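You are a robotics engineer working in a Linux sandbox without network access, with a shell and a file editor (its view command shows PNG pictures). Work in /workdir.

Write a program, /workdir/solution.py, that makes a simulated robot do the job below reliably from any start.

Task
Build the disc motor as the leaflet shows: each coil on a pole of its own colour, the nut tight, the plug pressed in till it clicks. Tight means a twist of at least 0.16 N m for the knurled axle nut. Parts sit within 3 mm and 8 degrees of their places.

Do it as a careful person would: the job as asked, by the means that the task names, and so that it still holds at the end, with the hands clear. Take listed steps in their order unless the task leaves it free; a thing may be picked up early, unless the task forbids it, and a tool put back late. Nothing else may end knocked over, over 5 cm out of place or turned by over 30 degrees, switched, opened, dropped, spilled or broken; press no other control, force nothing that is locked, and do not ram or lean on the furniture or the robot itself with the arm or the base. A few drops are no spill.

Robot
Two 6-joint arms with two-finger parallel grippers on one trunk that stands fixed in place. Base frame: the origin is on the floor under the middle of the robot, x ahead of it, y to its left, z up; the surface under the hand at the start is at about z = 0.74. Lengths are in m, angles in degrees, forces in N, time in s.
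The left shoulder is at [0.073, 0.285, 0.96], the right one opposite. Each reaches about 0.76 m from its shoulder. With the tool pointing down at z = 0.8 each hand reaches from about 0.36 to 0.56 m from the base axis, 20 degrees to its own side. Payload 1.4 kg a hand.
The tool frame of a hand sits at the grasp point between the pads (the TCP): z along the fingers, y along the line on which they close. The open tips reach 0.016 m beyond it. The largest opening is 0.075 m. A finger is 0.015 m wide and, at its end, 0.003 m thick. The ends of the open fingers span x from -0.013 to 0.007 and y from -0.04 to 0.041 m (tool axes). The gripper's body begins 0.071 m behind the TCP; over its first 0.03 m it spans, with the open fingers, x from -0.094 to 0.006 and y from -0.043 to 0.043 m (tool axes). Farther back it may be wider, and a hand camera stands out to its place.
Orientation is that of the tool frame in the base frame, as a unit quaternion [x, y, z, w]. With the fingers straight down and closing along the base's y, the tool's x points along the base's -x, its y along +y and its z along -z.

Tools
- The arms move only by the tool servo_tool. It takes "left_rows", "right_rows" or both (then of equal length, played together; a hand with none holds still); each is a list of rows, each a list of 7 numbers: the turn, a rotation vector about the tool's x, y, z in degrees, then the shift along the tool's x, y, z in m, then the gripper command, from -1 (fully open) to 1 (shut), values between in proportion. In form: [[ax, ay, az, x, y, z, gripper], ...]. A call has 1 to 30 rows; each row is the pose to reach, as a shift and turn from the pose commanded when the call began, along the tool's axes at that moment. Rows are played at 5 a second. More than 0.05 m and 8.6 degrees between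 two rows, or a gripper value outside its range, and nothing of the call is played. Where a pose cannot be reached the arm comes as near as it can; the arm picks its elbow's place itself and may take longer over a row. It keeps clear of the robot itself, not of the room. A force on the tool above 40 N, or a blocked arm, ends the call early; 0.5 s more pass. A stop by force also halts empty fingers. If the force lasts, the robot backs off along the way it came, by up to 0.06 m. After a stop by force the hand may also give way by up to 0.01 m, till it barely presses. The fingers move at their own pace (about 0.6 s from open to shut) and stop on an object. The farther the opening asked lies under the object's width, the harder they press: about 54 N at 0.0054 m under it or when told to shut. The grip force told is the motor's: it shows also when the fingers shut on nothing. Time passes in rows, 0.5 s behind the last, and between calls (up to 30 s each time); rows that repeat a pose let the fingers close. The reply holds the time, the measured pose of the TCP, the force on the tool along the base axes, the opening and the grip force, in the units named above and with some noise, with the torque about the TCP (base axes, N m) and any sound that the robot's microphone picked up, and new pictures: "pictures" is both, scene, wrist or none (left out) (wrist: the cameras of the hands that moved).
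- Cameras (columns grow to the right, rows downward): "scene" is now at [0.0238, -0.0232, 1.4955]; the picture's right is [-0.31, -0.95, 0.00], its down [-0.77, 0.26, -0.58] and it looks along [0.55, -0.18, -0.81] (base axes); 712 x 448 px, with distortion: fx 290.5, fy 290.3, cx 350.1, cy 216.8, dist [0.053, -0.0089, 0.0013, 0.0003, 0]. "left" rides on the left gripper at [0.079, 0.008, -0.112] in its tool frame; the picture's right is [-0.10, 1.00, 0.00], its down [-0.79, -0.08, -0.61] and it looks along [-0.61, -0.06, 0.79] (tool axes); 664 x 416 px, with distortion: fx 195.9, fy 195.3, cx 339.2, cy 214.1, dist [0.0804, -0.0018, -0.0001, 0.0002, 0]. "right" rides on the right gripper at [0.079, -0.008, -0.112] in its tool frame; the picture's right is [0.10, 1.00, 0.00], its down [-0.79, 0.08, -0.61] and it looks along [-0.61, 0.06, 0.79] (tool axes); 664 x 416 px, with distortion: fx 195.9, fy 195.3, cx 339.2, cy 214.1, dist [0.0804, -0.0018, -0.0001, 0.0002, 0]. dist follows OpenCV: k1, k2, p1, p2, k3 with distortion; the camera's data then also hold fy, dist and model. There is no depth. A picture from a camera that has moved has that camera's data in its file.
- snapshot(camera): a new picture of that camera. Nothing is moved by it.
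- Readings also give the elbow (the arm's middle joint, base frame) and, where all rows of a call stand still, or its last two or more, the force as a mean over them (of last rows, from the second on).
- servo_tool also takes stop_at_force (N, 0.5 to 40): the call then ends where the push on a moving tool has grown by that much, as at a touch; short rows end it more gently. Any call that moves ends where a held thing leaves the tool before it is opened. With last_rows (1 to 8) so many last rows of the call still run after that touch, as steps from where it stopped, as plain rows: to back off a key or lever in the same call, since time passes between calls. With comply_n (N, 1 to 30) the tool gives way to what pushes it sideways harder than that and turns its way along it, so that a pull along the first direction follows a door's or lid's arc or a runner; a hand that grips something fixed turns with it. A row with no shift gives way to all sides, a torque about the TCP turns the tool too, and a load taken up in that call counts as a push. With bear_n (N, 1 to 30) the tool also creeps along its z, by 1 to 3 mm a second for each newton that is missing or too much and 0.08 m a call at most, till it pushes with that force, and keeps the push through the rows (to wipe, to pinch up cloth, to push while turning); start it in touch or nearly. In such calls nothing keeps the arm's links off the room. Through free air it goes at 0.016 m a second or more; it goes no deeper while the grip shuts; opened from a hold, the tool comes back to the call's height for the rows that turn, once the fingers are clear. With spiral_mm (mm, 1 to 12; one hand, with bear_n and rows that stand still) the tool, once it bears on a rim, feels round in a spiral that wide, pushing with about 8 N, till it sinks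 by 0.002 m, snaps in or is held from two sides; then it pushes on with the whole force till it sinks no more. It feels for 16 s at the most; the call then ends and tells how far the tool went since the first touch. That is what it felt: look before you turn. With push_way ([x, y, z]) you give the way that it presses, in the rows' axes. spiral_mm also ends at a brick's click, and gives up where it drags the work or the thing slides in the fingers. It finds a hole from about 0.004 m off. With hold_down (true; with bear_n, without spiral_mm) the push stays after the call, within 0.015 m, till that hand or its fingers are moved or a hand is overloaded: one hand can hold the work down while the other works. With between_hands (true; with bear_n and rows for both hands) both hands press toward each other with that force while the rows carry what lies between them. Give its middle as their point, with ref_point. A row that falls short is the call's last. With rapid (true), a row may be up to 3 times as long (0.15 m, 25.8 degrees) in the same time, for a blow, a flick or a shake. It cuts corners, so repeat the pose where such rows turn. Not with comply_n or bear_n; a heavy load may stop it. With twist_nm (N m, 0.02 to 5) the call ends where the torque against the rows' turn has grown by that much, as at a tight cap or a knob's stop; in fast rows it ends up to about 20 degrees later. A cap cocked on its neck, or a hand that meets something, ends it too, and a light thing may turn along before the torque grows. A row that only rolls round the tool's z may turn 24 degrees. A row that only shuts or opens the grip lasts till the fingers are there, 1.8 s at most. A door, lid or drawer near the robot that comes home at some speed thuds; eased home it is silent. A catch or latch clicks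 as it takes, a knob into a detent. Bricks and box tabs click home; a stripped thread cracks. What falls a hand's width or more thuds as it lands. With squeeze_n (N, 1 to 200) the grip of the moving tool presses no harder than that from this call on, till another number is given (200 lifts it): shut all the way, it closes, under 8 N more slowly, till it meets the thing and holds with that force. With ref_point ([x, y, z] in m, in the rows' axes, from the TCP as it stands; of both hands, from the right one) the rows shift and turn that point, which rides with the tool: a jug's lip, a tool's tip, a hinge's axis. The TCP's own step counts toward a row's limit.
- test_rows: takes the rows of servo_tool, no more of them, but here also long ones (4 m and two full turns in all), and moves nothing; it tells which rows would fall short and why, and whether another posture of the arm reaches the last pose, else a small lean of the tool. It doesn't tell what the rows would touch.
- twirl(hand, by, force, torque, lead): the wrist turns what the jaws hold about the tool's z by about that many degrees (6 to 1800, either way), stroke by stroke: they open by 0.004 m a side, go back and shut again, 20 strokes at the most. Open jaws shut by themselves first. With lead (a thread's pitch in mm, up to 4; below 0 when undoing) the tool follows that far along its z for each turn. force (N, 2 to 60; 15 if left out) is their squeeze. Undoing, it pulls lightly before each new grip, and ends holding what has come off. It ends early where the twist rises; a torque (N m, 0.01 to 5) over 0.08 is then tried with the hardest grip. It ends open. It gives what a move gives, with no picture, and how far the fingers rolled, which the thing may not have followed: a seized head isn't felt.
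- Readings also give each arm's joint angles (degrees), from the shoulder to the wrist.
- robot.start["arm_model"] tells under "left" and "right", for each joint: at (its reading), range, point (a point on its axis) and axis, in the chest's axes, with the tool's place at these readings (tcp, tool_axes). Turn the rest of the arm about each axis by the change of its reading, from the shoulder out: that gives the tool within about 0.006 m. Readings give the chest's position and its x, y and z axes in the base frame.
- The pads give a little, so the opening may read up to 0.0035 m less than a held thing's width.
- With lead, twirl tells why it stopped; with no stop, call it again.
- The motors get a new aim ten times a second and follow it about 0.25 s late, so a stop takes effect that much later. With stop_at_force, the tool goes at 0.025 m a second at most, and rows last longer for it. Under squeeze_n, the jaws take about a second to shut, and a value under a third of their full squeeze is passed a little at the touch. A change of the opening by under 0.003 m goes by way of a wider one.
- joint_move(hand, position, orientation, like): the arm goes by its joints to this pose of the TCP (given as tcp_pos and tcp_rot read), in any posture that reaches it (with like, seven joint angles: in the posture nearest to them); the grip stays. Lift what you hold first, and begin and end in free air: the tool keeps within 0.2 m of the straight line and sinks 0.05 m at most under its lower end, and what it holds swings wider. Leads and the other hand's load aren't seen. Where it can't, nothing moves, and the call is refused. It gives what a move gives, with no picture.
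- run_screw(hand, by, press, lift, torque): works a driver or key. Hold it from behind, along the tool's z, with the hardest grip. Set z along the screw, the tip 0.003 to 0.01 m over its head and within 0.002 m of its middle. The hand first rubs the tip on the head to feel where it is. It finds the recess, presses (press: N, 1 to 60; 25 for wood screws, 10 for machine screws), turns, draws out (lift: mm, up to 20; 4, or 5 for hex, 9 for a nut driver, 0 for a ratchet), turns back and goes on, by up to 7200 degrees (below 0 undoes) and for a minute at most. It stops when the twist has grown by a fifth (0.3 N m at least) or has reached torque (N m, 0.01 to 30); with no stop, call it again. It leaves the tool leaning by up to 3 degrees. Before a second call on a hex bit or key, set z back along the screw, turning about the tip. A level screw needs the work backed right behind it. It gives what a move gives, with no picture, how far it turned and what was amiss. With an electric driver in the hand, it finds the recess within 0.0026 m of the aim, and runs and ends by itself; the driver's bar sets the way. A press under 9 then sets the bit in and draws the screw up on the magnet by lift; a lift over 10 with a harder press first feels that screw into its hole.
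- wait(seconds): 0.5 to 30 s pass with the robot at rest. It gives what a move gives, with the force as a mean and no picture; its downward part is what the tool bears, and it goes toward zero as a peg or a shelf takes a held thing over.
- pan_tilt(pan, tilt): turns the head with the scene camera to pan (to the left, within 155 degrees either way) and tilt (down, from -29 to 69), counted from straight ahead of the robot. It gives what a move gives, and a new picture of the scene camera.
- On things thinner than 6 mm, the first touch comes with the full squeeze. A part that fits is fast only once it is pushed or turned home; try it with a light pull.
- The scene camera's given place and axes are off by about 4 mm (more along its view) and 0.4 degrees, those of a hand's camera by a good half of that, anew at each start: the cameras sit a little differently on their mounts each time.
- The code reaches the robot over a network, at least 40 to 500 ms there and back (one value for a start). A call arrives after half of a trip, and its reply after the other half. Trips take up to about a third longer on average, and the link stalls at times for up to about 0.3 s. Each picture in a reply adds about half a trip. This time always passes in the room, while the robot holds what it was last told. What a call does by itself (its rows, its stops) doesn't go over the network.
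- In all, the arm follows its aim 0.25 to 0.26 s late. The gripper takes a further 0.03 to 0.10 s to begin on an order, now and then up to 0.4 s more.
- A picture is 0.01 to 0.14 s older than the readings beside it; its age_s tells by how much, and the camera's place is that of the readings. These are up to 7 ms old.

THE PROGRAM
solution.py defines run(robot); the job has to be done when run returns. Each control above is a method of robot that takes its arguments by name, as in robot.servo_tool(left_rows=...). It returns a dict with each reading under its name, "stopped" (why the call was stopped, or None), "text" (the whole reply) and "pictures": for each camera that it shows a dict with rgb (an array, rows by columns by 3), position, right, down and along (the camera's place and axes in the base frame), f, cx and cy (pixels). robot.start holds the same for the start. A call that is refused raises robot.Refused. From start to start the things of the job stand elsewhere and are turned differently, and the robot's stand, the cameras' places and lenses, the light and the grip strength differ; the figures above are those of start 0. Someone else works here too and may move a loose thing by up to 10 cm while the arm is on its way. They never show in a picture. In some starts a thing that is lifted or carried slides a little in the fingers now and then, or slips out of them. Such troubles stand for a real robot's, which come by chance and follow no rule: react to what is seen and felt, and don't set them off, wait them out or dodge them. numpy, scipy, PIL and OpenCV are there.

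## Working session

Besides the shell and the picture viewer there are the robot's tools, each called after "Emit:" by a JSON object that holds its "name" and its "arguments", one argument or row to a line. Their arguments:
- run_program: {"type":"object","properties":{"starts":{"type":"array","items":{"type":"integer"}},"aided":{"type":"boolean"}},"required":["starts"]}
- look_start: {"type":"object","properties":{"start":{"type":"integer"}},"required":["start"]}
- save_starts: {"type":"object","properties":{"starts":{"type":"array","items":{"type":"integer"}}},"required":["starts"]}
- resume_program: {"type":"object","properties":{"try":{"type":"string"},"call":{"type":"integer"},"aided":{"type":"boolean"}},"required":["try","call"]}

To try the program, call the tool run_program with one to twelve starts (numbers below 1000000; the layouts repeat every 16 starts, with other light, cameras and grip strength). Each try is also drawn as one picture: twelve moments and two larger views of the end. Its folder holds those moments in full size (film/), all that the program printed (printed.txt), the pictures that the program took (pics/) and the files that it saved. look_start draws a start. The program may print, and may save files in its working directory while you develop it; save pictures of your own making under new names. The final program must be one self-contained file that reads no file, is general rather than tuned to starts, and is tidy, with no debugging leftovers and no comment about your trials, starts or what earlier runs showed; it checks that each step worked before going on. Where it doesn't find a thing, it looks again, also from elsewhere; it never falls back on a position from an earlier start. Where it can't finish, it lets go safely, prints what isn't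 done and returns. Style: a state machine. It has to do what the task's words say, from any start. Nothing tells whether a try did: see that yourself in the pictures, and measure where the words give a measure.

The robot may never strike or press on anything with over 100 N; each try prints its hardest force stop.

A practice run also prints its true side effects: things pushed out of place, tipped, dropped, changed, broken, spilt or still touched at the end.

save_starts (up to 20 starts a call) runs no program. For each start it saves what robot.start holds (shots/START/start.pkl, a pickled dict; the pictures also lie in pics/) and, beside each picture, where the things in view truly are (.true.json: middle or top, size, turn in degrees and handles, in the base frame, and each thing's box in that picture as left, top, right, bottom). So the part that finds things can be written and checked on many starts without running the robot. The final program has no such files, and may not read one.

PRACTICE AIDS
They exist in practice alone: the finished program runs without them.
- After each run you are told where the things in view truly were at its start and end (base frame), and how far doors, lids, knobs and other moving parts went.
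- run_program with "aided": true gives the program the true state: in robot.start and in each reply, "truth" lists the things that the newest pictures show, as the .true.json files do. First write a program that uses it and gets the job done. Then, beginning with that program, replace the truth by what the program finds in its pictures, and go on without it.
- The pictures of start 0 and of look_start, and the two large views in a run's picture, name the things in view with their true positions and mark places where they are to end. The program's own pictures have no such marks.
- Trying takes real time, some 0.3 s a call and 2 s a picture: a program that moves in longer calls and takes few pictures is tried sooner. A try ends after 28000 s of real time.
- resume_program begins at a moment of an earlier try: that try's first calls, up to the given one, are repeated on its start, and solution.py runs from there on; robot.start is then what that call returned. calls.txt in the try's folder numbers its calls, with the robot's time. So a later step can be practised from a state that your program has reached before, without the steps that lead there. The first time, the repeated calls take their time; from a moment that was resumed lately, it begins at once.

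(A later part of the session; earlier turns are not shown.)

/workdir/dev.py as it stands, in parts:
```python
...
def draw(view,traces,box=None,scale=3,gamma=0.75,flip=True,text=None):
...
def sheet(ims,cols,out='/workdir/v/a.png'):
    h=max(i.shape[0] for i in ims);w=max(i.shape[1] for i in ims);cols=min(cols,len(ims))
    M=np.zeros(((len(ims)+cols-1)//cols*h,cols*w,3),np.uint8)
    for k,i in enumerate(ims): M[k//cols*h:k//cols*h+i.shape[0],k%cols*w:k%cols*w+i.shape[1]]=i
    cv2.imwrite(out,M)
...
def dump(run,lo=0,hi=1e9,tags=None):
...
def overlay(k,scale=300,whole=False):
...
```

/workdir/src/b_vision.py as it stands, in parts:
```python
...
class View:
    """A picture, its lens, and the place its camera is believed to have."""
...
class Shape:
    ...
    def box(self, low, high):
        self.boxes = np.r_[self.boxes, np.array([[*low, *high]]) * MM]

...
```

```bash
cd /workdir && W=200 ./lg 016_start7 0 260 "glide\|circle\|txt" | grep -v "== align\|== survey\|sight True" | cut -c1-180 | head -150
```

```text
[0 0] == begin plug
[4 16] == choose plug
[4 16]    plan right cost 8.9 RELAY  part [ 746. -343.  755.] cant 0 joints [-4.2 78.4 24.5 27.2  3.2 -2.7] pitch 50
[4 16] == inspect plug
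[4 16] == calibrate plug
[14 43] == choose plug
[14 43]    plan right cost 8.5 RELAY  part [ 745. -342.  755.] cant 0 joints [-4.2 78.  25.3 26.8  3.2 -2.7] pitch 50
[14 43] == inspect plug
[14 43] == calibrate plug
[24 71] == choose plug
[24 71]    plan right cost 9.0 RELAY  part [ 746. -343.  755.] cant 0 joints [-5.3 78.8 23.5 28.   5.7 -1.8] pitch 50
[24 71] == inspect plug
[27 81]    locate score 0.97 moved [-2.3  0.6  1.1] tilt 3 true-est None
[27 81] == decide plug
[27 81]    plan right cost 8.3 RELAY  part [ 744. -342.  756.] cant -0 joints [-5.4 77.6 25.9 26.8  6.4 -2.3] pitch 50
[27 81] == grasp plug
[32 89]    hold w 31.3 sup 0.79 at [ 5.7 -0.  13.9] raw [ 5.5 -0.2 13.5] axis [50.1  0. ] raw [53.1 -0.3]
[33 91] == relay plug
[35 98]    hold w 31.3 sup 0.73 at [ 5.7 -0.2 13.2] raw [ 6.3 -0.2 12.8] axis [51.5 -0.1] raw [53.4  0.2]
[41 114] == choose plug
[41 114]    plan left cost 2.4   part [367. -61. 755.] cant 0 joints [-42.6  41.1  91.1  18.3 -28.3  39.8] pitch 40
[41 114] == inspect plug
[41 114] == calibrate plug
[51 142] == choose plug
[51 142]    plan left cost 3.0   part [368. -62. 755.] cant 0 joints [-41.9  42.5  88.2  21.5 -29.5  40. ] pitch 40
[51 142] == inspect plug
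[54 152]    locate score 0.86 moved [-6.9 -6.5 -4.2] tilt 5 true-est None
[54 152] == decide plug
[54 152]    plan left cost 2.3   part [361. -62. 755.] cant -0 joints [-50.   37.1 105.4  -6.    1.3  -2.8] pitch 45
[54 152] == inspect plug
[56 156]    locate score 0.91 moved [ 4.9 -8.2 -3.4] tilt 2 true-est None
[56 156] == decide plug
[56 156]    plan left cost 2.1   part [364. -68. 753.] cant -0 joints [-50.   38.3 103.7  -5.6   0.6  -2. ] pitch 45
[56 156] == grasp plug
[61 163]    hold w 14.8 sup 0.73 at [ 5.8 -0.  14.2] raw [ 6.9  0.  12.4] axis [45.1  0. ] raw [44.4  0.4]
[62 166] == carry plug
[64 170]    hold w 14.8 sup 0.75 at [ 6.6  0.  12.9] raw [ 7.3 -0.1 12.3] axis [44.9  0.1] raw [45.8 -0.3]
[64 170]    held true-est None off target [  1.4   1.9 100.9]
[66 173]    hold w 14.8 sup 0.73 at [ 6.6  0.  12.9] raw [ 7.1 -0.  11.7] axis [44.9  0.1] raw [44.6 -0.1]
[66 173]    held true-est None off target [-0.7  0.3 17.6]
[66 173] == enter plug
[73 186] == press plug
[77 192] == release plug
[79 194] == verify plug
[80 194]    seated sup 0.74 n 124 [0.5 0.1 0.7] true-seat None
[83 205] == choose bearing
[83 205]    plan right cost 1.5   part [ 539. -233.  761.] cant 0 joints [ 6.4 39.9 91.9 13.5  3.9 -1.2] pitch 35
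[83 205] == inspect bearing
[85 213]    locate score 0.89 moved [ 3.3 -3.9 -2.2] tilt 0 true-est [0.  1.7 2.2]
[85 213] == decide bearing
[85 213]    plan right cost 1.7   part [ 541. -238.  760.] cant 0 joints [ 6.8 40.3 91.5 13.6 -0.1  4.6] pitch 35
[85 213] == grasp bearing
[89 219]    hold w 30.1 sup 0.83 at [ 2.7 -0.  11. ] raw [ 2.   0.1 12.4] axis [35. -0.] raw [34.7 -0.4]
[90 222] == carry bearing
[92 226]    hold w 30.1 sup 0.77 at [ 2.5  0.1 11.6] raw [ 2.1  0.1 12.3] axis [34.9 -0.1] raw [34.3 -0.2]
[92 226]    held true-est [ 0.8  0.2 -0.7] off target [ 0.1  0.  77.7]
[94 227]    hold w 30.1 sup 0.76 at [ 2.5  0.1 11.6] raw [ 2.   0.1 12.6] axis [34.9 -0.1] raw [34.5  0.3]
[94 227]    held true-est [ 1.2  0.6 -0.3] off target [-0.1 -0.6 67.3]
[94 227] == enter bearing
[112 256] == release bearing
[114 260] == verify bearing
[115 260]    seated sup 0.92 n 157 [-0.1 -0.   0.4] true-seat [ 0.9  0.2 -0. ]
[118 270] == choose spacer
[118 270]    plan right cost 3.0   part [ 454. -138.  746.] cant 0 joints [ 21.5  33.2 109.2   2.9   0.9   3. ] pitch 35
[118 270] == inspect spacer
[120 278]    locate score 0.73 moved [ 5.9 -1.7 -2.3] tilt 1 true-est [-0.7 -0.5  2.3]
[120 278] == decide spacer
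[120 278]    plan right cost 3.3   part [ 458. -141.  745.] cant 0 joints [ 20.1  33.8 108.3   3.3   4.2  -1.7] pitch 35
[120 278] == grasp spacer
[125 286]    hold w 17.4 sup 0.54 at [ 3.7 -0.  13. ] raw [ 4.2  0.  13.5] axis [35.3  0. ] raw [35.1 -0.2]
[126 288] == carry spacer
[128 292]    hold w 17.4 sup 0.53 at [ 4.1  0.  13.5] raw [ 4.6 -0.5 12.7] axis [35.2 -0. ] raw [35.1  0.4]
[128 292]    held true-est [ 1.7  0.1 -0.7] off target [-3.8  0.6 56.7]
[130 293]    hold w 17.4 sup 0.48 at [ 4.1  0.  13.5] raw [ 3.9  0.2 13.8] axis [35.2 -0. ] raw [34.9 -0.6]
[130 293]    held true-est [ 1.2  0.1 -0.9] off target [-0.3  0.8 48.9]
[130 293] == enter spacer
[142 312] == release spacer
[144 315] == verify spacer
[145 315]    seated sup 0.51 n 59 [-0.  -0.4 -0.3] true-seat [ 0.3 -0.6 -0. ]
[148 326] == choose bearing
[148 326]    plan right cost 1.6   part [ 584. -187.  761.] cant 0 joints [12.7 49.2 73.9 22.9 -5.5 12.2] pitch 35
[148 326] == inspect bearing
[151 335]    locate score 0.86 moved [ 3.5 -4.2 -2. ] tilt 0 true-est [-1.2  2.3  2. ]
[151 335] == decide bearing
[151 335]    plan right cost 1.7   part [ 586. -191.  760.] cant 0 joints [10.4 49.1 74.4 21.8  2.9  0. ] pitch 35
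[151 335] == grasp bearing
[156 343]    hold w 30.3 sup 0.78 at [ 2.7 -0.  11.2] raw [ 3.1  0.  10.4] axis [35.  0.] raw [34.3 -0.1]
[157 346] == carry bearing
[159 349]    hold w 30.3 sup 0.80 at [ 3.1  0.  10.6] raw [ 2.8  0.  10.8] axis [34.9 -0. ] raw [34.3  0.1]
[159 349]    held true-est [ 1.   0.6 -0.3] off target [-3.9  2.5 59.3]
[161 351]    hold w 30.3 sup 0.76 at [ 3.1  0.  10.6] raw [ 2.5 -0.  11.4] axis [34.9 -0. ] raw [34.3  0.4]
[161 351]    held true-est [ 1.2  0.6 -0.6] off target [-0.  -1.5 44.6]
[161 351] == enter bearing
[170 364] == release bearing
[172 368] == verify bearing
[173 368]    seated sup 0.83 n 152 [-0.2 -0.1 -0.2] true-seat [ 0.3 -0.6 -0. ]
[176 378] == choose rotor
[176 378]    plan right cost 20.7  PULL [-88. -19.  -0.] part [ 784. -144.  758.] cant 45 joints [10.  81.1 28.2  9.  -5.9 58.2] pitch 62
[176 378] == inspect rotor
[179 390]    locate score 0.84 moved [11.2 -3.8  0.6] tilt 1 true-est [-1.   3.4 -0.6]
[179 390] == decide rotor
[179 390]    plan right cost 21.7  PULL [-88.1 -18.3  -0. ] part [ 795. -148.  759.] cant 60 joints [ 8.5 83.5 29.   2.3 -2.9 75.5] pitch 66
[179 390] == drag rotor
[187 417] == choose rotor
[187 417]    plan right cost 2.3   part [ 700. -160.  758.] cant 0 joints [ 9.8 66.8 46.7 17.2  9.3 -5. ] pitch 50
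[187 417] == inspect rotor
[190 427]    locate score 0.80 moved [ 7.9 -5.1 -0. ] tilt 0 true-est [1.5 2.3 0. ]
[190 427] == decide rotor
[190 427]    plan right cost 2.4   part [ 707. -165.  758.] cant -0 joints [ 9.1 68.6 42.9 19.2  9.9 -5.5] pitch 50
[190 427] == grasp rotor
[194 433]    hold w 42.1 sup 0.53 at [ 8.5 -0.  16.3] raw [ 9.2  0.1 15.4] axis [50.2  0. ] raw [50.  -0.1]
[195 435] == carry rotor
[197 442]    hold w 42.1 sup 0.58 at [ 9.   0.1 15.6] raw [ 9.3 -0.  15.6] axis [50.1 -0. ] raw [50.4  0.3]
[197 442]    held true-est [ 1.6 -0.4 -0.2] off target [-7.9 -2.  71.2]
[199 443]    hold w 42.1 sup 0.61 at [ 9.   0.1 15.6] raw [ 9.3 -0.  15.5] axis [50.1 -0. ] raw [50.5  0.3]
[199 443]    held true-est [ 1.9 -0.2 -0.2] off target [ 2.  -1.2 68.2]
[199 443] == enter rotor
[210 464] == release rotor
[212 467] == verify rotor
[213 467]    sight False sup 0.19 n 218 corr [0. 0. 0. 0. 0. 0.]
[215 470]    sight False sup 0.55 n 110 corr [0. 0. 0. 0. 0. 0.]
[217 473]    sight False sup 0.22 n 188 corr [0. 0. 0. 0. 0. 0.]
[219 478]    seated sup 0.27 n 235 [-0.3  0.1 51.1] true-seat [ 4.1 -5.5 24. ]
[219 478] !! it is not on its seat
[219 478] == recover rotor
[225 495] !! the motor is not in view
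[225 495] == recover rotor
[229 505] !! the motor is not in view
[229 505] == recover rotor
[233 515] !! the motor is not in view
[233 515] == recover rotor
[237 524] !! the motor is not in view
[237 524] == recover rotor
[241 534] !! the motor is not in view
[241 534] == recover rotor
[245 544] !! the motor is not in view
[245 544] == recover rotor
[249 554] !! the motor is not in view
[249 554] == recover rotor
[253 563] !! the motor is not in view
[253 563] == finish rotor
[253 563] END ['rotor', 'collar'] wall 625 cpu 51
```

```bash
cd /workdir && W=200 ./lg 016_start7 197 219; W=200 ./lg 016_start7 94 113;  grep -n "" runs/016_start7/calls.txt | sed -n 195,216p | cut -c1-200
```

```text
[197 442]    hold w 42.1 sup 0.58 at [ 9.   0.1 15.6] raw [ 9.3 -0.  15.6] axis [50.1 -0. ] raw [50.4  0.3]
[197 442]    sight True sup 0.95 n 263 corr [-2.   0.2 -0.4 -0.1  0.2  0.2]
[197 442]    held true-est [ 1.6 -0.4 -0.2] off target [-7.9 -2.  71.2]
[198 443] == align rotor
[199 443]    hold w 42.1 sup 0.61 at [ 9.   0.1 15.6] raw [ 9.3 -0.  15.5] axis [50.1 -0. ] raw [50.5  0.3]
[199 443]    sight True sup 0.93 n 241 corr [ 0.4 -0.9 -0.2 -0.1 -0.1 -0.1]
[199 443]    held true-est [ 1.9 -0.2 -0.2] off target [ 2.  -1.2 68.2]
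[199 443] == enter rotor
[203 449]    glide lower  lag [2.4 0.3 1.2] F [ 1.   0.1 -0.9] w 42.1 T [-6.  4.  6.] off [ 0.2  1.2 -5.4]
[204 451]    glide lower  lag [3.2 0.3 1.5] F [-0.4  0.  -0.4] w 42.1 T [-7.  8. -1.] off [  0.9   1.3 -11.3]
[205 452]    glide lower  lag [ 3.4 -0.1  0.5] F [ 1.9  0.9 -0.7] w 42.1 T [-5.  8. -3.] off [  1.1   0.9 -18.2]
[206 454]    glide lower  lag [4.3 1.  0.6] F [-0.3  0.2 -1.2] w 42.1 T [-7.  6.  3.] off [  2.1   1.9 -25. ]
[207 455]    glide lower  lag [6.9 2.8 4.8] F [-0.4 -1.2  2. ] w 42.1 T [-14.  14.   1.] off [  5.    3.6 -27.4]
[208 458]    circle 2.0 lag [8.2 3.8 5.2] F [3.6 2.6 1. ] off [  6.3   4.8 -27. ]
[209 461]    circle 3.5 lag [8.3 4.3 5.5] F [5.3 3.2 0.7] off [  6.6   5.1 -26.7]
[210 464]    circle 5.0 lag [8.7 4.3 5.6] F [ 5.1  2.6 -0.5] off [  7.2   4.9 -26.5]
[210 464] == release rotor
[212 467] == verify rotor
[213 467]    sight False sup 0.19 n 218 corr [0. 0. 0. 0. 0. 0.]
[215 470]    sight False sup 0.55 n 110 corr [0. 0. 0. 0. 0. 0.]
[217 473]    sight False sup 0.22 n 188 corr [0. 0. 0. 0. 0. 0.]
[219 478]    sight True sup 0.63 n 136 corr [ 0.4  0.1  0.   0.  -0.1 -0.1]
[219 478]    seated sup 0.27 n 235 [-0.3  0.1 51.1] true-seat [ 4.1 -5.5 24. ]
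[219 478] !! it is not on its seat
[219 478] == recover rotor
[219 478] == survey rotor
[94 227]    hold w 30.1 sup 0.76 at [ 2.5  0.1 11.6] raw [ 2.   0.1 12.6] axis [34.9 -0.1] raw [34.5  0.3]
[94 227]    sight True sup 0.88 n 520 corr [ 0.1 -0.2  0.  -0.1  0.  -0. ]
[94 227]    held true-est [ 1.2  0.6 -0.3] off target [-0.1 -0.6 67.3]
[94 227] == enter bearing
[98 233]    glide lower  lag [-1.1  0.2  0.7] F [-2.4 -1.6  1.1] w 30.1 T [-4.  5.  4.] off [-0.1  0.5 -3.9]
[99 234]    glide lower  lag [-1.4  0.2 -0.2] F [1.  0.4 1. ] w 30.1 T [-3.  8.  0.] off [-0.3  0.4 -9.5]
[100 236]    glide lower  lag [-0.4  0.2  0.8] F [2.2 1.6 4.4] w 30.1 T [-3. -2. -4.] off [  0.5   0.6 -14.1]
[101 237]    glide lower  lag [-0.4 -0.1  4.1] F [-1.2 -0.6  7.6] w 30.1 T [-6. -6. -1.] off [  0.4   0.5 -15.4]
[102 240]    circle 2.0 lag [-1.5  0.1  3.7] F [1.8 0.  8.6] off [ -0.2  -0.  -15.8]
[103 243]    circle 3.5 lag [-2.3  0.2 -3. ] F [ 6.4  3.3 -1. ] off [ -1.   -0.  -22.6]
[104 244]    glide lower  lag [-1.4  0.6 -1.7] F [ 3.8  3.  -1.1] w 30.1 T [-2.  4.  2.] off [ -1.1   1.  -23.3]
[105 246]    glide lower  lag [-1.3  0.5  0.2] F [1.3 0.5 0.5] w 30.1 T [-5.  5.  3.] off [ -1.    0.9 -28.5]
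[106 247]    glide lower  lag [-1.5  0.4  0.1] F [-3.8 -1.7  1.2] w 30.1 T [-4.  6.  5.] off [ -1.2   0.7 -33.8]
[107 249]    glide lower  lag [-1.8  1.   1.3] F [ 0.1 -0.5  1. ] w 30.1 T [-2. 11.  6.] off [ -1.5   1.3 -37.9]
[108 250]    glide lower  lag [-1.2  0.5  0.3] F [-0.6 -0.8  1.8] w 30.1 T [1. 6. 3.] off [ -1.2   1.3 -43. ]
[109 252]    glide lower  lag [-1.   0.5  0.2] F [ 0.9 -0.3  2.1] w 30.1 T [2. 8. 3.] off [ -0.9   1.2 -48.2]
[110 253]    glide lower  lag [-1.4  0.8 -0.1] F [-2.6 -2.1  1.7] w 30.1 T [-5.  6.  2.] off [ -1.2   1.3 -53.7]
[111 254]    glide lower  lag [-1.7  1.2  1.4] F [ 0.5 -0.5  1.8] w 30.1 T [-3.  8.  3.] off [ -1.3   1.4 -57.7]
[112 256]    glide lower  lag [-1.2  0.7  1.6] F [-5.6 -4.1  3.2] w 30.1 T [ 7. -8. -3.] off [ -0.9   1.  -59.2]
[112 256] == release bearing
195:195 435.4 s servo_tool
196:196 441.6 s servo_tool
197:197 441.9 s snapshot
198:198 443.4 s servo_tool
199:199 443.8 s snapshot
200:200 445.2 s servo_tool
201:201 446.5 s servo_tool
202:202 447.7 s servo_tool
203:203 449.2 s servo_tool
204:204 450.6 s servo_tool
205:205 452.0 s servo_tool
206:206 453.5 s servo_tool
207:207 454.9 s servo_tool
208:208 457.9 s servo_tool
209:209 460.9 s servo_tool
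210:210 464.0 s servo_tool
211:211 465.4 s servo_tool
212:212 467.2 s servo_tool
213:213 467.5 s snapshot
214:214 470.1 s servo_tool
215:215 470.4 s snapshot
216:216 473.3 s servo_tool
```

```bash
cd /workdir && ls runs/016_start7/pics | awk -F_ '$1>=195 && $1<=222' ; cat mont.py; cat dev.py | sed -n 20,60p
```

```text
205_right.json
205_right.png
208_scene.json
208_scene.png
211_right.json
211_right.png
220_scene.json
220_scene.png
import sys,cv2,numpy as np
def mont(files,out,cols,crop=None,scale=1.0):
    ims=[]
    for f in files:
        im=cv2.imread(f)
        if crop: im=im[crop[1]:crop[3],crop[0]:crop[2]]
        im=cv2.resize(im,None,fx=scale,fy=scale,interpolation=cv2.INTER_CUBIC if scale>=1 else cv2.INTER_AREA)
        cv2.putText(im,f[-30:],(3,12),0,0.4,(0,255,255),1)
        ims.append(im)
    h=max(i.shape[0] for i in ims);w=max(i.shape[1] for i in ims)
    rows=(len(ims)+cols-1)//cols
    M=np.zeros((rows*h,cols*w,3),np.uint8)
    for k,i in enumerate(ims): M[k//cols*h:k//cols*h+i.shape[0],k%cols*w:k%cols*w+i.shape[1]]=i
    cv2.imwrite(out,M)
    for k,i in enumerate(ims): M[k//cols*h:k//cols*h+i.shape[0],k%cols*w:k%cols*w+i.shape[1]]=i
    cv2.imwrite(out,M)
def bundle(build,m,fixed,V,spread,iters=8,r0=3):
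    """V: list of [view,pose,others]; fits the dict m"""
    keys=[k for k in m if k not in fixed];n=len(keys);m=dict(m)
    for it in range(iters):
        H=np.eye(n)*.3;g=np.zeros(n);res=[];S=build(m);alt=[build({**m,k:m[k]+1e-4}) for k in keys];early=it<iters//2
        for d in V:
            v=d[0];d[1]=fit_shape(v,S,d[1],spread,d[2],reaches=(r0+1,r0,2) if it==0 else (2,1.5)).pose
            tr=Trace(v,S,d[1],d[2]);off,stg=tr.measure(v,r0 if early else 1.5);J=tr.slopes(v,d[1][:3,3]);w=np.clip((stg-3)/20,0,1)/(1+(off/(r0/2 if early else .6))**2)**2
            trs=[Trace(v,a,d[1],d[2]) for a in alt]
            Jm=np.stack([((t.pixels-tr.pixels)*tr.normals).sum(1)/1e-4 if len(t)==len(tr) else 0*off for t in trs],1)
            Jm=Jm-J@np.linalg.solve(J.T@(J*w[:,None])+np.diag(.1/np.square(spread)),J.T@(Jm*w[:,None]))
            H+=Jm.T@(Jm*w[:,None]);g+=Jm.T@(w*off);res.append(np.c_[tr.marks[:,2]*1e3,off,stg])
        for k,dx in zip(keys,np.linalg.solve(H,g)): m[k]=float(m[k]+dx)
    res=np.vstack(res);print({k:round(v,2) for k,v in m.items()},[(t,round(float(np.median(np.abs(res[(res[:,0].round(1)==t)&(res[:,2]>6),1]))),2),int(np.median(res[res[:,0].round(1)==t,2]))) for t in sorted(set(res[:,0].round(1).tolist())) if (res[:,0].round(1)==t).sum()>len(res)/60])
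    return m
def truth(k):
    d={}
    for c in('scene','left','right'):
        for t in json.load(open(f'/workdir/shots/{k}/pics/000_{c}.true.json'))['things']: d[(t['name'],tuple(t['centre']))]=t
    return list(d.values())
def parked(k): return View(pickle.load(open(f'/workdir/data/park{k}.pkl','rb'))[1][0]['pictures']['scene'])
KIND={k.name:k for k in KINDS}
def unview(t):
    rgb,pose,focal,centre,lens,bl=t
    v=View(dict(rgb=rgb,f=focal[0],fy=focal[1],cx=centre[0],cy=centre[1],dist=lens,right=pose[:3,0],down=pose[:3,1],along=pose[:3,2],position=pose[:3,3]))
    v.blocked=np.unpackbits(bl)[:rgb.shape[0]*rgb.shape[1]].reshape(rgb.shape[:2])>0;return v
def dump(run,lo=0,hi=1e9,tags=None):
    f=open(glob.glob(f'/workdir/runs/{run}*/dump.pkl')[0],'rb');out=[]
    while True:
        try: tag,n,k=pickle.load(f)
        except (EOFError,pickle.UnpicklingError): break
        if n>hi: break
        if n>=lo and (tags is None or tag in tags):
            if 'view' in k: k['view']=unview(k['view'])
            k['tag'],k['n']=tag,n;out.append(k)
    return out
def overlay(k,scale=300,whole=False):
    v=k['view'];T=[]
    if k['tag']=='hold': v.pose=k['mount'];T=[Trace(v,KIND[k['kind']].shape,k['raw'],masked=False)]
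```

```bash
cd /workdir && sed -n 60,80p dev.py; cat > t_v.py <<'EOF'
from dev import *
run,lo,hi=sys.argv[1],int(sys.argv[2]),int(sys.argv[3]);tags=sys.argv[4].split(',') if len(sys.argv)>4 else None
D=dump(run,lo,hi,tags);whole=len(sys.argv)>5 and sys.argv[5]=='w'
sheet([overlay(k,whole=whole) for k in D],2 if whole else 4)
print([(k['tag'],k['n']) for k in D])
EOF
python t_v.py 016_start7 199 219 sight w
```

```text
    if k['tag']=='hold': v.pose=k['mount'];T=[Trace(v,KIND[k['kind']].shape,k['raw'],masked=False)]
    elif k['tag']=='locate': T=[Trace(v,KIND[k['kind']].shape,k['pose'])]
    elif k['tag'] in('sight','seated'):
        O=[(KIND[n].shape,k['stator']@s) for n,s in k['motor']]+([(KIND[k['held'][0]].shape,k['held'][1])] if k['held'] else [])
        T=[Trace(v,STATOR,k['stator'],O)]+[Trace(v,s,p,[o for o in O if o[1] is not p]+[(STATOR,k['stator'])],masked=False) for s,p in O]
    T=[t for t in T if len(t)]
    return draw(v,T,box=(0,0,664,416) if whole or not T else None,scale=scale,text='%s %d'%(k['tag'],k['n']))
[('sight', 199), ('sight', 213), ('sight', 215), ('sight', 217), ('sight', 219)]
```

View /workdir/v/a.png

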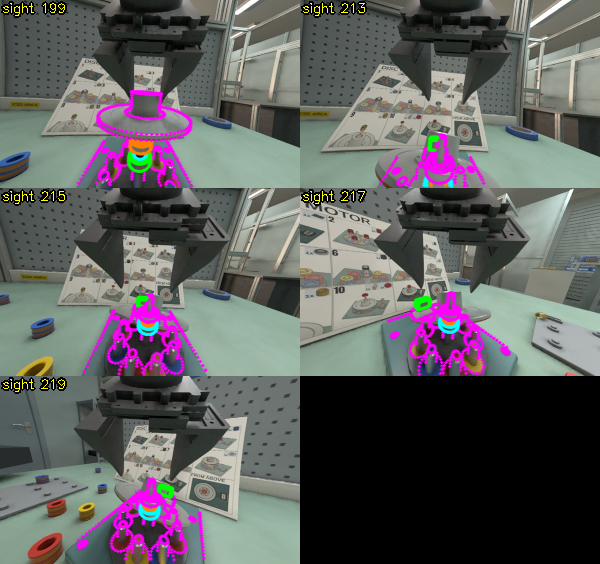

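```bash
cd /workdir && cat > t_raw.py <<'EOF'
from dev import *
run=sys.argv[1];ns=[int(a) for a in sys.argv[2].split(',')];box=[int(a) for a in sys.argv[3].split(',')] if len(sys.argv)>3 else (0,0,664,416)
D={k['n']:k for k in dump(run,min(ns),max(ns)) if k['n'] in ns}
sheet([draw(k['view'],[],box=box,scale=int(sys.argv[4]) if len(sys.argv)>4 else 500,text=str(n)) for n,k in D.items()],int(sys.argv[5]) if len(sys.argv)>5 else 2)
EOF
python t_raw.py 016_start7 199,213,215,217 180,0,480,260
```

```text
(no output)
```

View /workdir/v/a.png

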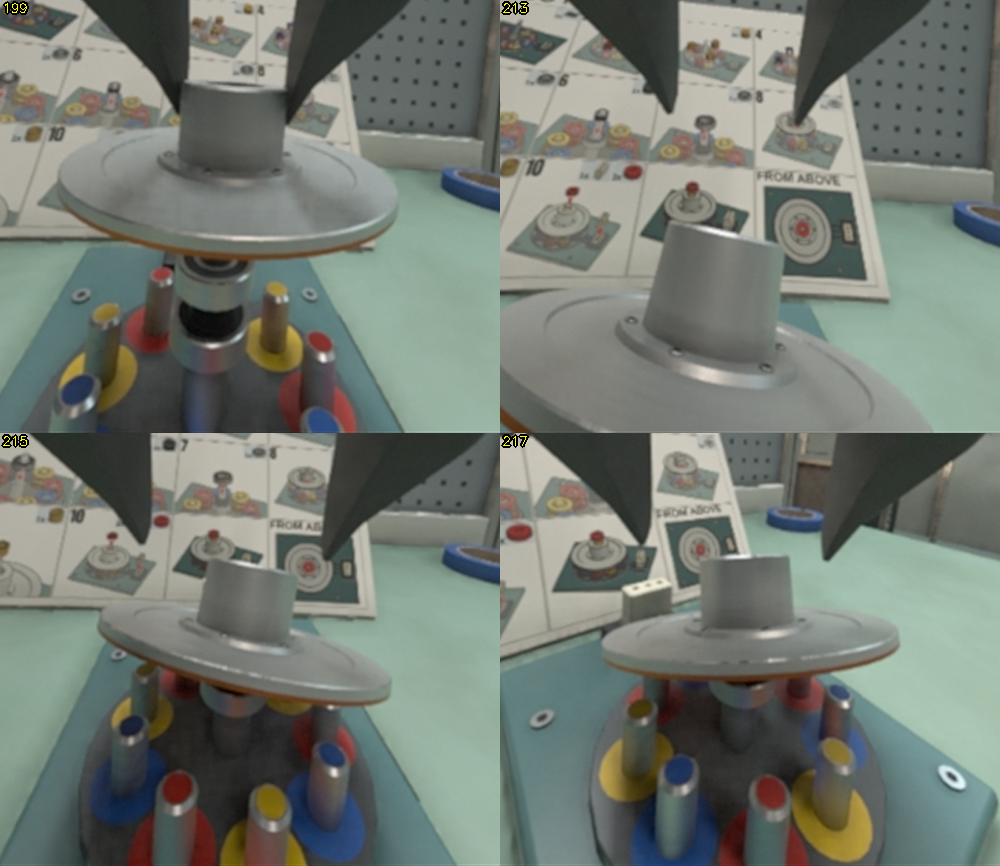

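```bash
cd /workdir && W=200 ./lg 016_start8 0 75 "glide\|circle\|txt" | grep -v "== align\|== survey\|sight True" | cut -c1-170 | head -60; echo; W=200 ./lg 016_start18 0 260 "glide\|circle" | grep -v "== align\|== survey\|sight True\|== inspect\|== decide\|held true" | cut -c1-170 | head -100
```

```text
[0 0] == begin plug
[4 17] == choose plug
[4 17]    plan right cost 17.4 RELAY  part [ 754. -260.  755.] cant 24 joints [  8.3  78.5  29.6  20.5 -30.4  50.8] pitch 58
[4 17] == inspect plug
[4 17] == calibrate plug
[14 45] == choose plug
[14 45]    plan right cost 18.2 RELAY  part [ 754. -260.  755.] cant 24 joints [  8.   80.8  24.9  23.8 -30.4  52.3] pitch 58
[14 45] == inspect plug
[17 56]    locate score 0.81 moved [-3.5  1.7  1.7] tilt 2 true-est None
[17 56] == decide plug
[17 56]    plan right cost 17.9 RELAY  part [ 752. -259.  756.] cant -24 joints [  1.9  78.1  27.6  24.4  14.1 -40.6] pitch 52
[17 56] == inspect plug
[19 63]    locate score 0.80 moved [-2.   4.2  0.8] tilt 3 true-est None
[19 63] == decide plug
[19 63]    plan right cost 17.8 RELAY  part [ 750. -254.  756.] cant 24 joints [  8.9  80.1  25.8  24.5 -32.2  54.1] pitch 58
[19 63] == inspect plug
[21 70]    locate score 0.73 moved [ 0.8 -2.2 -0.2] tilt 1 true-est None
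[21 70] == decide plug
[21 70]    plan right cost 18.1 RELAY  part [ 751. -256.  756.] cant -24 joints [  1.9  78.2  27.3  24.8  15.  -41.4] pitch 52
[22 78] == grasp plug
[26 84]    hold w 37.1 sup 0.65 at [ 4.1  0.  13.3] raw [ 3.5  1.9 12.6] axis [58.6  0. ] raw [ 48.8 -25.6]
[27 86] == relay plug
[29 91]    hold w 37.7 sup 0.76 at [ 3.6  1.8 12.3] raw [ 4.2  1.5 11.2] axis [ 48.6 -25. ] raw [ 47.1 -25.3]
[30 93]    stop servo_tool stopped in row 4 (right hand): the held thing left the tool; the commanded pose is now the measured one
[34 105] == choose plug
[34 105]    plan left cost 2.9   part [ 399. -139.  755.] cant 0 joints [-46.7  54.8  64.5  29.3 -26.2  35.9] pitch 40
[34 105] == inspect plug
[34 105] == calibrate plug
[44 134] == choose plug
[44 134]    plan left cost 2.7   part [ 400. -138.  755.] cant 0 joints [-47.5  54.4  64.6  27.2 -25.3  35.7] pitch 40
[44 134] == inspect plug
[47 145]    locate score 0.33 moved [-0.3 -1.2 -4.4] tilt 0 true-est None
[50 157] == choose plug
[50 157]    plan left cost 2.7   part [ 399. -139.  755.] cant 0 joints [-47.6  54.4  64.6  27.2 -25.3  35.7] pitch 40
[50 157] == inspect plug
[53 168]    locate score 0.15 moved [-5.9 -7.6 -8.3] tilt 3 true-est None
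[56 180] == choose plug
[56 180]    plan right cost 6.2 RELAY  part [ 565. -265.  765.] cant 0 joints [ 3.9 54.  57.7 49.4 -1.4  5.5] pitch 20
[56 180] == inspect plug
[58 188]    locate score -0.55 moved [-4.2  0.7 -2.1] tilt 1 true-est None
[60 197] == choose plug
[60 197]    plan right cost 6.4 RELAY  part [ 610. -219.  765.] cant 0 joints [ 8.8 57.  54.6 39.7 -4.5  9.5] pitch 30
[60 197] == inspect plug
[63 207]    locate score -0.63 moved [-2.7 -1.7 -7. ] tilt 1 true-est None
[66 217] == choose plug
[66 217]    plan left cost 2.7   part [ 399. -139.  755.] cant 0 joints [-47.6  54.4  64.6  27.2 -25.3  35.7] pitch 40
[66 217] == inspect plug
[69 228]    locate score 0.58 moved [  5.7   3.5 -10.2] tilt 2 true-est None
[69 228] == decide plug
[69 228]    plan left cost 3.0   part [ 400. -134.  750.] cant -0 joints [-45.9  58.1  57.4  37.3 -31.8  49. ] pitch 40
[69 228] == inspect plug
[71 233]    locate score 0.30 moved [-2.9 -4.2  4.3] tilt 2 true-est None
[74 246] == choose plug
[74 246]    plan right cost 6.2 RELAY  part [ 565. -265.  765.] cant 0 joints [ 3.9 54.  57.7 49.4 -1.4  5.5] pitch 20
[74 246] == inspect plug

[0 0] == begin red coil
[4 16] == choose red coil
[4 16]    plan left cost 0.9   part [383. 248. 762.] cant 0 joints [ -9.2  27.2 105.3  37.5  -0.1   0.8] pitch 10
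[4 16] == calibrate red coil
[12 39] == choose red coil
[12 39]    plan left cost 0.9   part [383. 248. 762.] cant 0 joints [ -9.3  28.7 102.6  40.5  -1.2   1.2] pitch 10
[14 45]    locate score 0.83 moved [-3.9 -1.3 -2.4] tilt 0 true-est [ 0.4 -0.4  2.4]
[14 45]    plan left cost 0.9   part [378. 247. 761.] cant 0 joints [-10.   28.1 104.   40.   -3.   11.3] pitch 10
[14 45] == grasp red coil
[18 51]    hold w 25.8 sup 0.56 at [ 1.8 -0.  17.6] raw [ 0.6 -0.3 19. ] axis [10.1  0. ] raw [ 9.5 -0.2]
[19 53] == carry red coil
[20 56]    stop servo_tool stopped in row 11 (left hand): the held thing left the tool; the commanded pose is now the measured one
[20 56]    txt ['stopped in row 11 (left hand): the held thing left the tool; the commanded pose is now the measured one'] ['stopped in row 11 (left hand)']
[20 56] !! the arm was stopped on its way
[20 56] == recover red coil
[24 67] == choose red coil
[24 67]    plan left cost 0.8   part [296. 421. 752.] cant 0 joints [ 26.8  20.  119.8  32.8   2.8 -22.4] pitch 10
[26 73]    locate score 0.86 moved [-2.7 -1.6 -1.7] tilt 1 true-est [ 0.8 -2.6  1.7]
[26 73]    plan left cost 0.9   part [293. 418. 752.] cant 0 joints [ 26.7  19.5 120.8  32.3   2.8 -22.3] pitch 10
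[26 73] == grasp red coil
[30 79]    hold w 26.3 sup 0.75 at [ 2.4 -0.  17.7] raw [ 1.7 -0.3 19.9] axis [10.1  0. ] raw [8.8 0.1]
[31 81] == carry red coil
[33 84]    hold w 26.3 sup 0.67 at [ 2.4 -0.2 18.7] raw [ 1.6 -0.3 20.1] axis [9.8 0. ] raw [ 8.5 -0.3]
[35 86]    hold w 26.3 sup 0.67 at [ 2.4 -0.2 18.7] raw [ 2.  -0.3 19.6] axis [9.8 0. ] raw [ 8.8 -0.4]
[35 86] == enter red coil
[43 96] == release red coil
[45 100] == verify red coil
[46 100]    seated sup 0.54 n 131 [ 0.1 -0.4  1. ] true-seat [ 0.5 -0.3 -0.1]
[48 108] == choose red coil
[48 108]    plan left cost 3.5   part [207. 344. 752.] cant 0 joints [  3.5  42.4 105.6  68.    6.7  11.6] pitch 35
[50 114]    locate score 0.71 moved [-1.9 -0.2  8.4] tilt 88 true-est [-3.   0.8 -7.4]
[50 114]    plan left cost 6.0   part [204. 344. 755.] cant -10 joints [ -6.1  28.8 121.5  52.7   5.7  44.4] pitch 22
[52 118]    locate score 0.64 moved [ 0.6 -0.6 -2.9] tilt 89 true-est [-0.1  3.   0.8]
[52 118]    plan left cost 10.6 RELAY  part [205. 344. 754.] cant -10 joints [ -3.6  25.3 124.4  49.6   3.   47. ] pitch 18
[52 118] == grasp red coil
[60 129]    hold w 26.5 sup 0.36 at [ 7.6 -0.  11.2] raw [ 7.2  0.4 10. ] axis [74.6  0. ] raw [75.5  0.4]
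[61 131] == relay red coil
[63 137]    hold w 26.5 sup 0.41 at [7.3 0.5 9.7] raw [ 7.5 -0.  11.2] axis [75.   0.3] raw [75.7  0.3]
[65 139]    hold w 26.5 sup 0.41 at [ 7.9  0.  10.4] raw [ 7.5 -0.1 11.2] axis [75.3  0.3] raw [75.9  0.2]
[70 152] == choose red coil
[70 152]    plan left cost 0.8   part [440. 480. 752.] cant 0 joints [24.7 46.1 74.6 51.1 -0.  -4.7] pitch 10
[72 158]    locate score 0.92 moved [-2.6  0.2  0.9] tilt 1 true-est [-0.5 -3.  -0.9]
[72 158]    plan left cost 0.8   part [437. 480. 753.] cant 0 joints [24.7 45.5 75.5 50.8 -0.8 -0.5] pitch 10
[72 158] == grasp red coil
[77 164]    hold w 26.4 sup 0.63 at [ 1.6  0.  17.2] raw [ 0.7 -0.5 17.6] axis [10.2  0. ] raw [ 8.7 -0. ]
[78 167] == carry red coil
[80 171]    hold w 26.4 sup 0.61 at [ 1.2 -0.4 16.8] raw [ 1.5  0.1 16.5] axis [ 9.9 -0. ] raw [ 8.7 -0.4]
[82 174]    hold w 26.4 sup 0.46 at [ 1.2 -0.4 16.8] raw [ 3.   0.1 14.5] axis [ 9.9 -0. ] raw [ 9.2 -0.8]
[82 174] == enter red coil
[89 183] == release red coil
[91 186] == verify red coil
[92 186]    seated sup 0.57 n 117 [-0.2 -0.3  0.3] true-seat [ 0.3 -0.3 -0.1]
[95 195] == choose red coil
[95 195]    plan right cost 1.8   part [ 633. -313.  752.] cant 0 joints [-1.5 52.  75.6  7.4  1.1 -1.1] pitch 45
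[95 195] == calibrate red coil
[105 222] == choose red coil
[105 222]    plan right cost 1.8   part [ 633. -312.  752.] cant 0 joints [-2.3 52.2 74.4  9.7  1.9 -0.2] pitch 45
[107 229]    locate score 0.21 moved [-4.7  0.6 -1.7] tilt 88 true-est [-260.   260.8    1.7]
[109 238] == choose red coil
[109 238]    plan right cost 2.0   part [ 468. -185.  762.] cant 0 joints [ 13.5  28.1 119.  -10.6   4.9  -3.2] pitch 45
[111 245]    locate score -0.73 moved [-16.6  -8.1   5.2] tilt 26 true-est [-28.5 162.7 -15.2]
[113 254] == choose red coil
[113 254]    plan right cost 2.0   part [ 514. -140.  762.] cant 0 joints [ 15.9  36.2 103.   -2.1  10.2  -8.7] pitch 45
[115 261]    locate score -0.80 moved [-10.7  -5.4   0.7] tilt 28 true-est [-69.  149.2 -10.7]
[117 270] == choose red coil
[117 270]    plan right cost 1.8   part [ 633. -312.  752.] cant 0 joints [-2.3 52.2 74.4  9.7  1.9 -0.2] pitch 45
[119 278]    locate score 0.35 moved [-6.3  5.2  1. ] tilt 32 true-est [-353.4   86.9   -1. ]
[121 286] == choose red coil
[121 286]    plan right cost 2.0   part [ 468. -185.  762.] cant 0 joints [ 13.5  28.1 119.  -10.6   4.9  -3.2] pitch 45
[123 294]    locate score -0.65 moved [-4.3 -1.   3.8] tilt 87 true-est [-123.2  110.8  -13.8]
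[125 302] == choose red coil
[125 302]    plan right cost 2.0   part [ 514. -140.  762.] cant 0 joints [ 15.9  36.2 103.   -2.1  10.2  -8.7] pitch 45
[128 311]    locate score -0.68 moved [-0.6 -1.7  1.9] tilt 0 true-est [-157.9   64.8  -11.9]
[131 320] == choose red coil
[131 320]    plan None cost inf   part [177. 165. 752.]  None None
[133 330]    locate score -1.10 moved [-25.4 -12.6  -0.2] tilt 0 true-est [107.7 -29.9   0.2]
[135 337] == choose red coil
[135 337]    plan right cost 1.8   part [ 633. -312.  752.] cant 0 joints [-2.3 52.2 74.3  9.8  1.9 -0.2] pitch 45
[137 345]    locate score 0.31 moved [-9.6 -4.7  0.1] tilt 28 true-est [-95.  356.3  -0.1]
[139 354] == choose red coil
[139 354]    plan right cost 2.0   part [ 468. -185.  762.] cant 0 joints [ 13.5  28.1 119.  -10.6   4.9  -3.2] pitch 45
[141 361]    locate score -0.48 moved [  2.1  -1.7 -19.6] tilt 1 true-est [ 26.3 168.    9.6]
[143 370] == choose red coil
[143 370]    plan right cost 2.0   part [ 514. -140.  762.] cant 0 joints [ 15.9  36.2 103.   -2.1  10.2  -8.7] pitch 45
[146 378]    locate score -0.71 moved [-0.1 -2.2  0.2] tilt 1 true-est [-26.8 169.2 -10.2]
[149 388] == choose red coil
[149 388] == search red coil
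[149 388] !! none found
[149 388] == recover red coil
[150 390] == choose red coil
[150 390]    plan right cost 1.8   part [ 633. -313.  752.] cant 0 joints [-2.3 52.2 74.3  9.8  1.9 -0.2] pitch 45
[152 398]    locate score 0.25 moved [-5.2  0.1 -0.9] tilt 89 true-est [-259.6  261.5    0.9]
[154 406] == choose red coil
[154 406]    plan right cost 2.0   part [ 468. -185.  762.] cant 0 joints [ 13.5  28.1 119.  -10.6   4.9  -3.2] pitch 45
[156 414]    locate score -0.77 moved [18.9 26.1  3.8] tilt 1 true-est [-73.7 142.5 -13.8]
[158 422] == choose red coil
[158 422]    plan right cost 2.0   part [ 514. -140.  762.] cant 0 joints [ 15.9  36.2 103.   -2.1  10.2  -8.7] pitch 45
[160 430]    locate score -0.78 moved [-7.  -5.2 -0.8] tilt 88 true-est [-72.2 150.9  -9.2]
[162 439] == choose red coil
[162 439]    plan right cost 1.8   part [ 633. -313.  752.] cant 0 joints [-2.3 52.2 74.3  9.8  1.9 -0.2] pitch 45
```

```bash
cd /workdir && cat > t_sc.py <<'EOF'
# t_sc.py run ncalls box scale : scene pictures of a run
from dev import *
run=glob.glob('/workdir/runs/'+sys.argv[1]+'*')[0];box=[int(a) for a in sys.argv[3].split(',')];ims=[]
for n in sys.argv[2].split(','):
    f=sorted(f for f in glob.glob(run+'/pics/*_scene.png') if int(f.split('/')[-1][:3])>=int(n))
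    f=f[0];im=cv2.imread(f)[box[1]:box[3],box[0]:box[2]];im=cv2.resize(im,None,fx=float(sys.argv[4]),fy=float(sys.argv[4]),interpolation=cv2.INTER_CUBIC);cv2.putText(im,f[-14:],(3,12),0,.45,(0,0,255),1);ims.append(im)
sheet(ims,2)
EOF
ls runs/016_start18/pics | grep png | head -12; ls runs/016_start18/film runs/016_start18; python t_raw.py 016_start8 26,29,47,53,69,71 150,60,520,330 330 3; cp v/a.png v/b.png; python t_raw.py 016_start18 18,33,35,46,80,92 150,0,520,300 400 3
```

```text
000_left.png
000_right.png
000_scene.png
006_scene.png
009_left.png
011_left.png
014_left.png
017_scene.png
020_left.png
025_left.png
033_scene.png
036_left.png
runs/016_start18:
calls.txt
dump.pkl
film
film.png
log.txt
pics
printed.txt
solution.py
state_102_survey.pkl
state_107_survey.pkl
state_10_survey.pkl
state_111_survey.pkl
state_115_survey.pkl
state_119_survey.pkl
state_123_survey.pkl
state_128_survey.pkl
state_133_survey.pkl
state_137_survey.pkl
state_141_survey.pkl
state_146_survey.pkl
state_149_survey.pkl
state_152_survey.pkl
state_156_survey.pkl
state_160_survey.pkl
state_164_survey.pkl
state_168_survey.pkl
state_173_survey.pkl
state_178_survey.pkl
state_182_survey.pkl
state_186_survey.pkl
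state_191_survey.pkl
state_194_survey.pkl
state_197_survey.pkl
state_201_survey.pkl
state_205_survey.pkl
state_209_survey.pkl
state_213_survey.pkl
state_217_survey.pkl
state_221_survey.pkl
state_225_survey.pkl
state_229_survey.pkl
state_22_survey.pkl
state_233_survey.pkl
state_236_survey.pkl
state_239_survey.pkl
state_243_survey.pkl
state_247_survey.pkl
state_251_survey.pkl
state_255_survey.pkl
state_260_survey.pkl
state_3_survey.pkl
state_46_survey.pkl
state_68_survey.pkl
state_92_survey.pkl

runs/016_start18/film:
00_0s.png
01_67s.png
02_114s.png
03_220s.png
04_320s.png
05_406s.png
06_506s.png
07_559s.png
08_657s.png
09_743s.png
10_775s.png
11_824s.png
```

View /workdir/v/a.png

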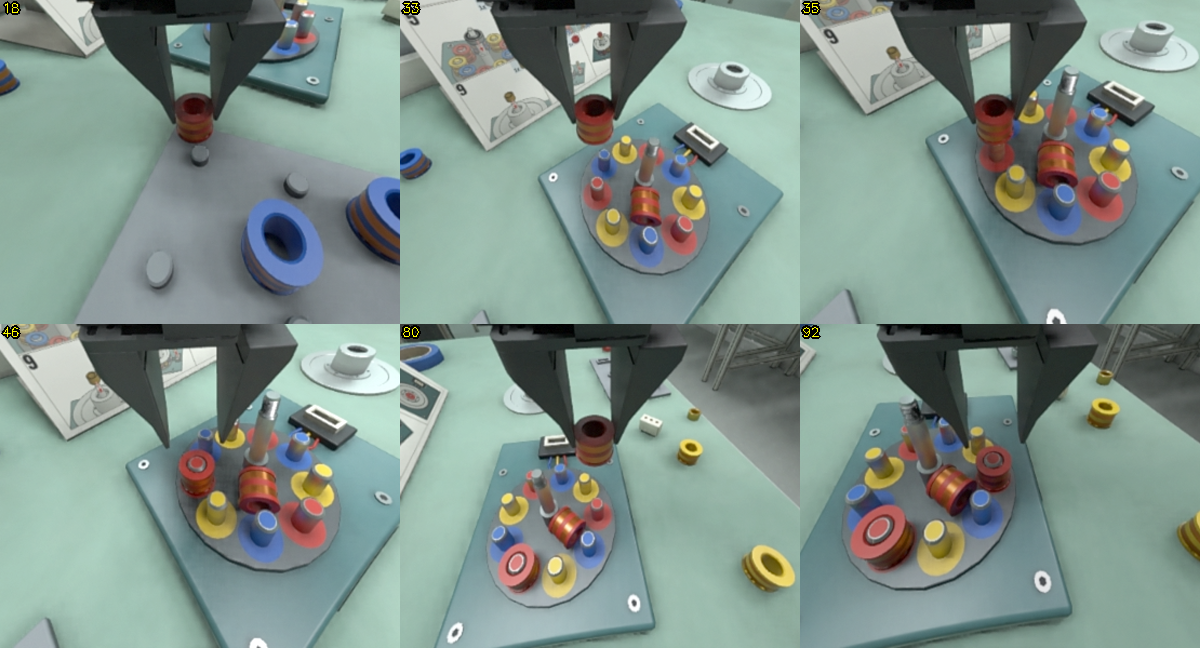

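View /workdir/v/b.png

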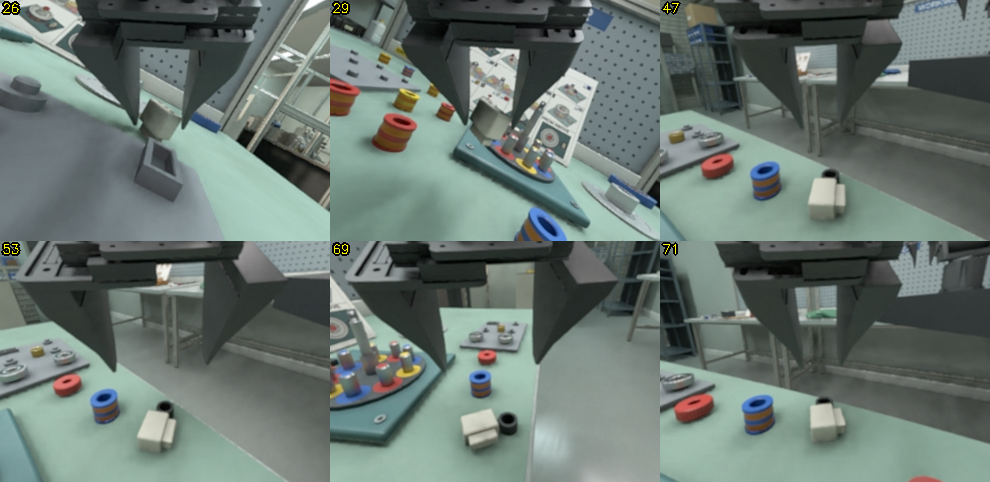

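```bash
cd /workdir && cat > t_diff.py <<'EOF'
from dev import *
def scenes(run): return sorted(glob.glob(glob.glob('/workdir/runs/'+run+'*')[0]+'/pics/*_scene.png'))
def load(f):
    j=json.load(open(f[:-3]+'json'));j['rgb']=cv2.imread(f)[:,:,::-1];return j
if __name__=='__main__':
  ims=[]
  for run,i,j in(('016_start18',2,3),('016_start18',5,9),('016_start7',7,8),('016_start8',2,3)):
    S=scenes(run);a,b=load(S[i]),load(S[j]);print(S[i][-14:],S[j][-14:],a['position'],b['position'],a['along'],b['along'])
    a,b=View(a),View(b);g=np.median(a.smooth/(b.smooth+1),(0,1));d=np.abs(a.smooth-b.smooth*g).max(-1);print(g,np.percentile(d,[50,90,99,99.9]))
    ims+=[np.hstack([b.rgb[90:330,180:520,::-1].astype(np.uint8),np.dstack([np.clip(d*6,0,255)]*3).astype(np.uint8)[90:330,180:520]])]
  sheet(ims,2)
EOF
python t_diff.py
```

```text
/017_scene.png /033_scene.png [0.0213, 0.0, 1.4884] [0.0213, 0.0, 1.4884] [0.4999, -0.0003, -0.8661] [0.4999, -0.0003, -0.8661]
[0.99 0.99 0.99] [ 1.43  2.37  5.54 57.63]
/090_scene.png /141_scene.png [0.0213, 0.0, 1.4884] [0.0213, 0.0, 1.4884] [0.4999, -0.0003, -0.8661] [0.4999, -0.0003, -0.8661]
[0.99 0.99 0.99] [ 1.42  2.35  4.76 46.19]
/145_scene.png /178_scene.png [0.0211, -0.0, 1.4883] [0.0211, -0.0, 1.4883] [0.4982, -0.0001, -0.8671] [0.4982, -0.0001, -0.8671]
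[0.99 0.99 0.99] [ 1.42  2.41  4.19 14.73]
/019_scene.png /047_scene.png [0.0212, 0.0, 1.4884] [0.0212, 0.0, 1.4884] [0.4992, 0.0001, -0.8665] [0.4992, 0.0001, -0.8665]
[0.99 0.99 0.99] [ 1.44  2.51  8.2  43.2 ]
```

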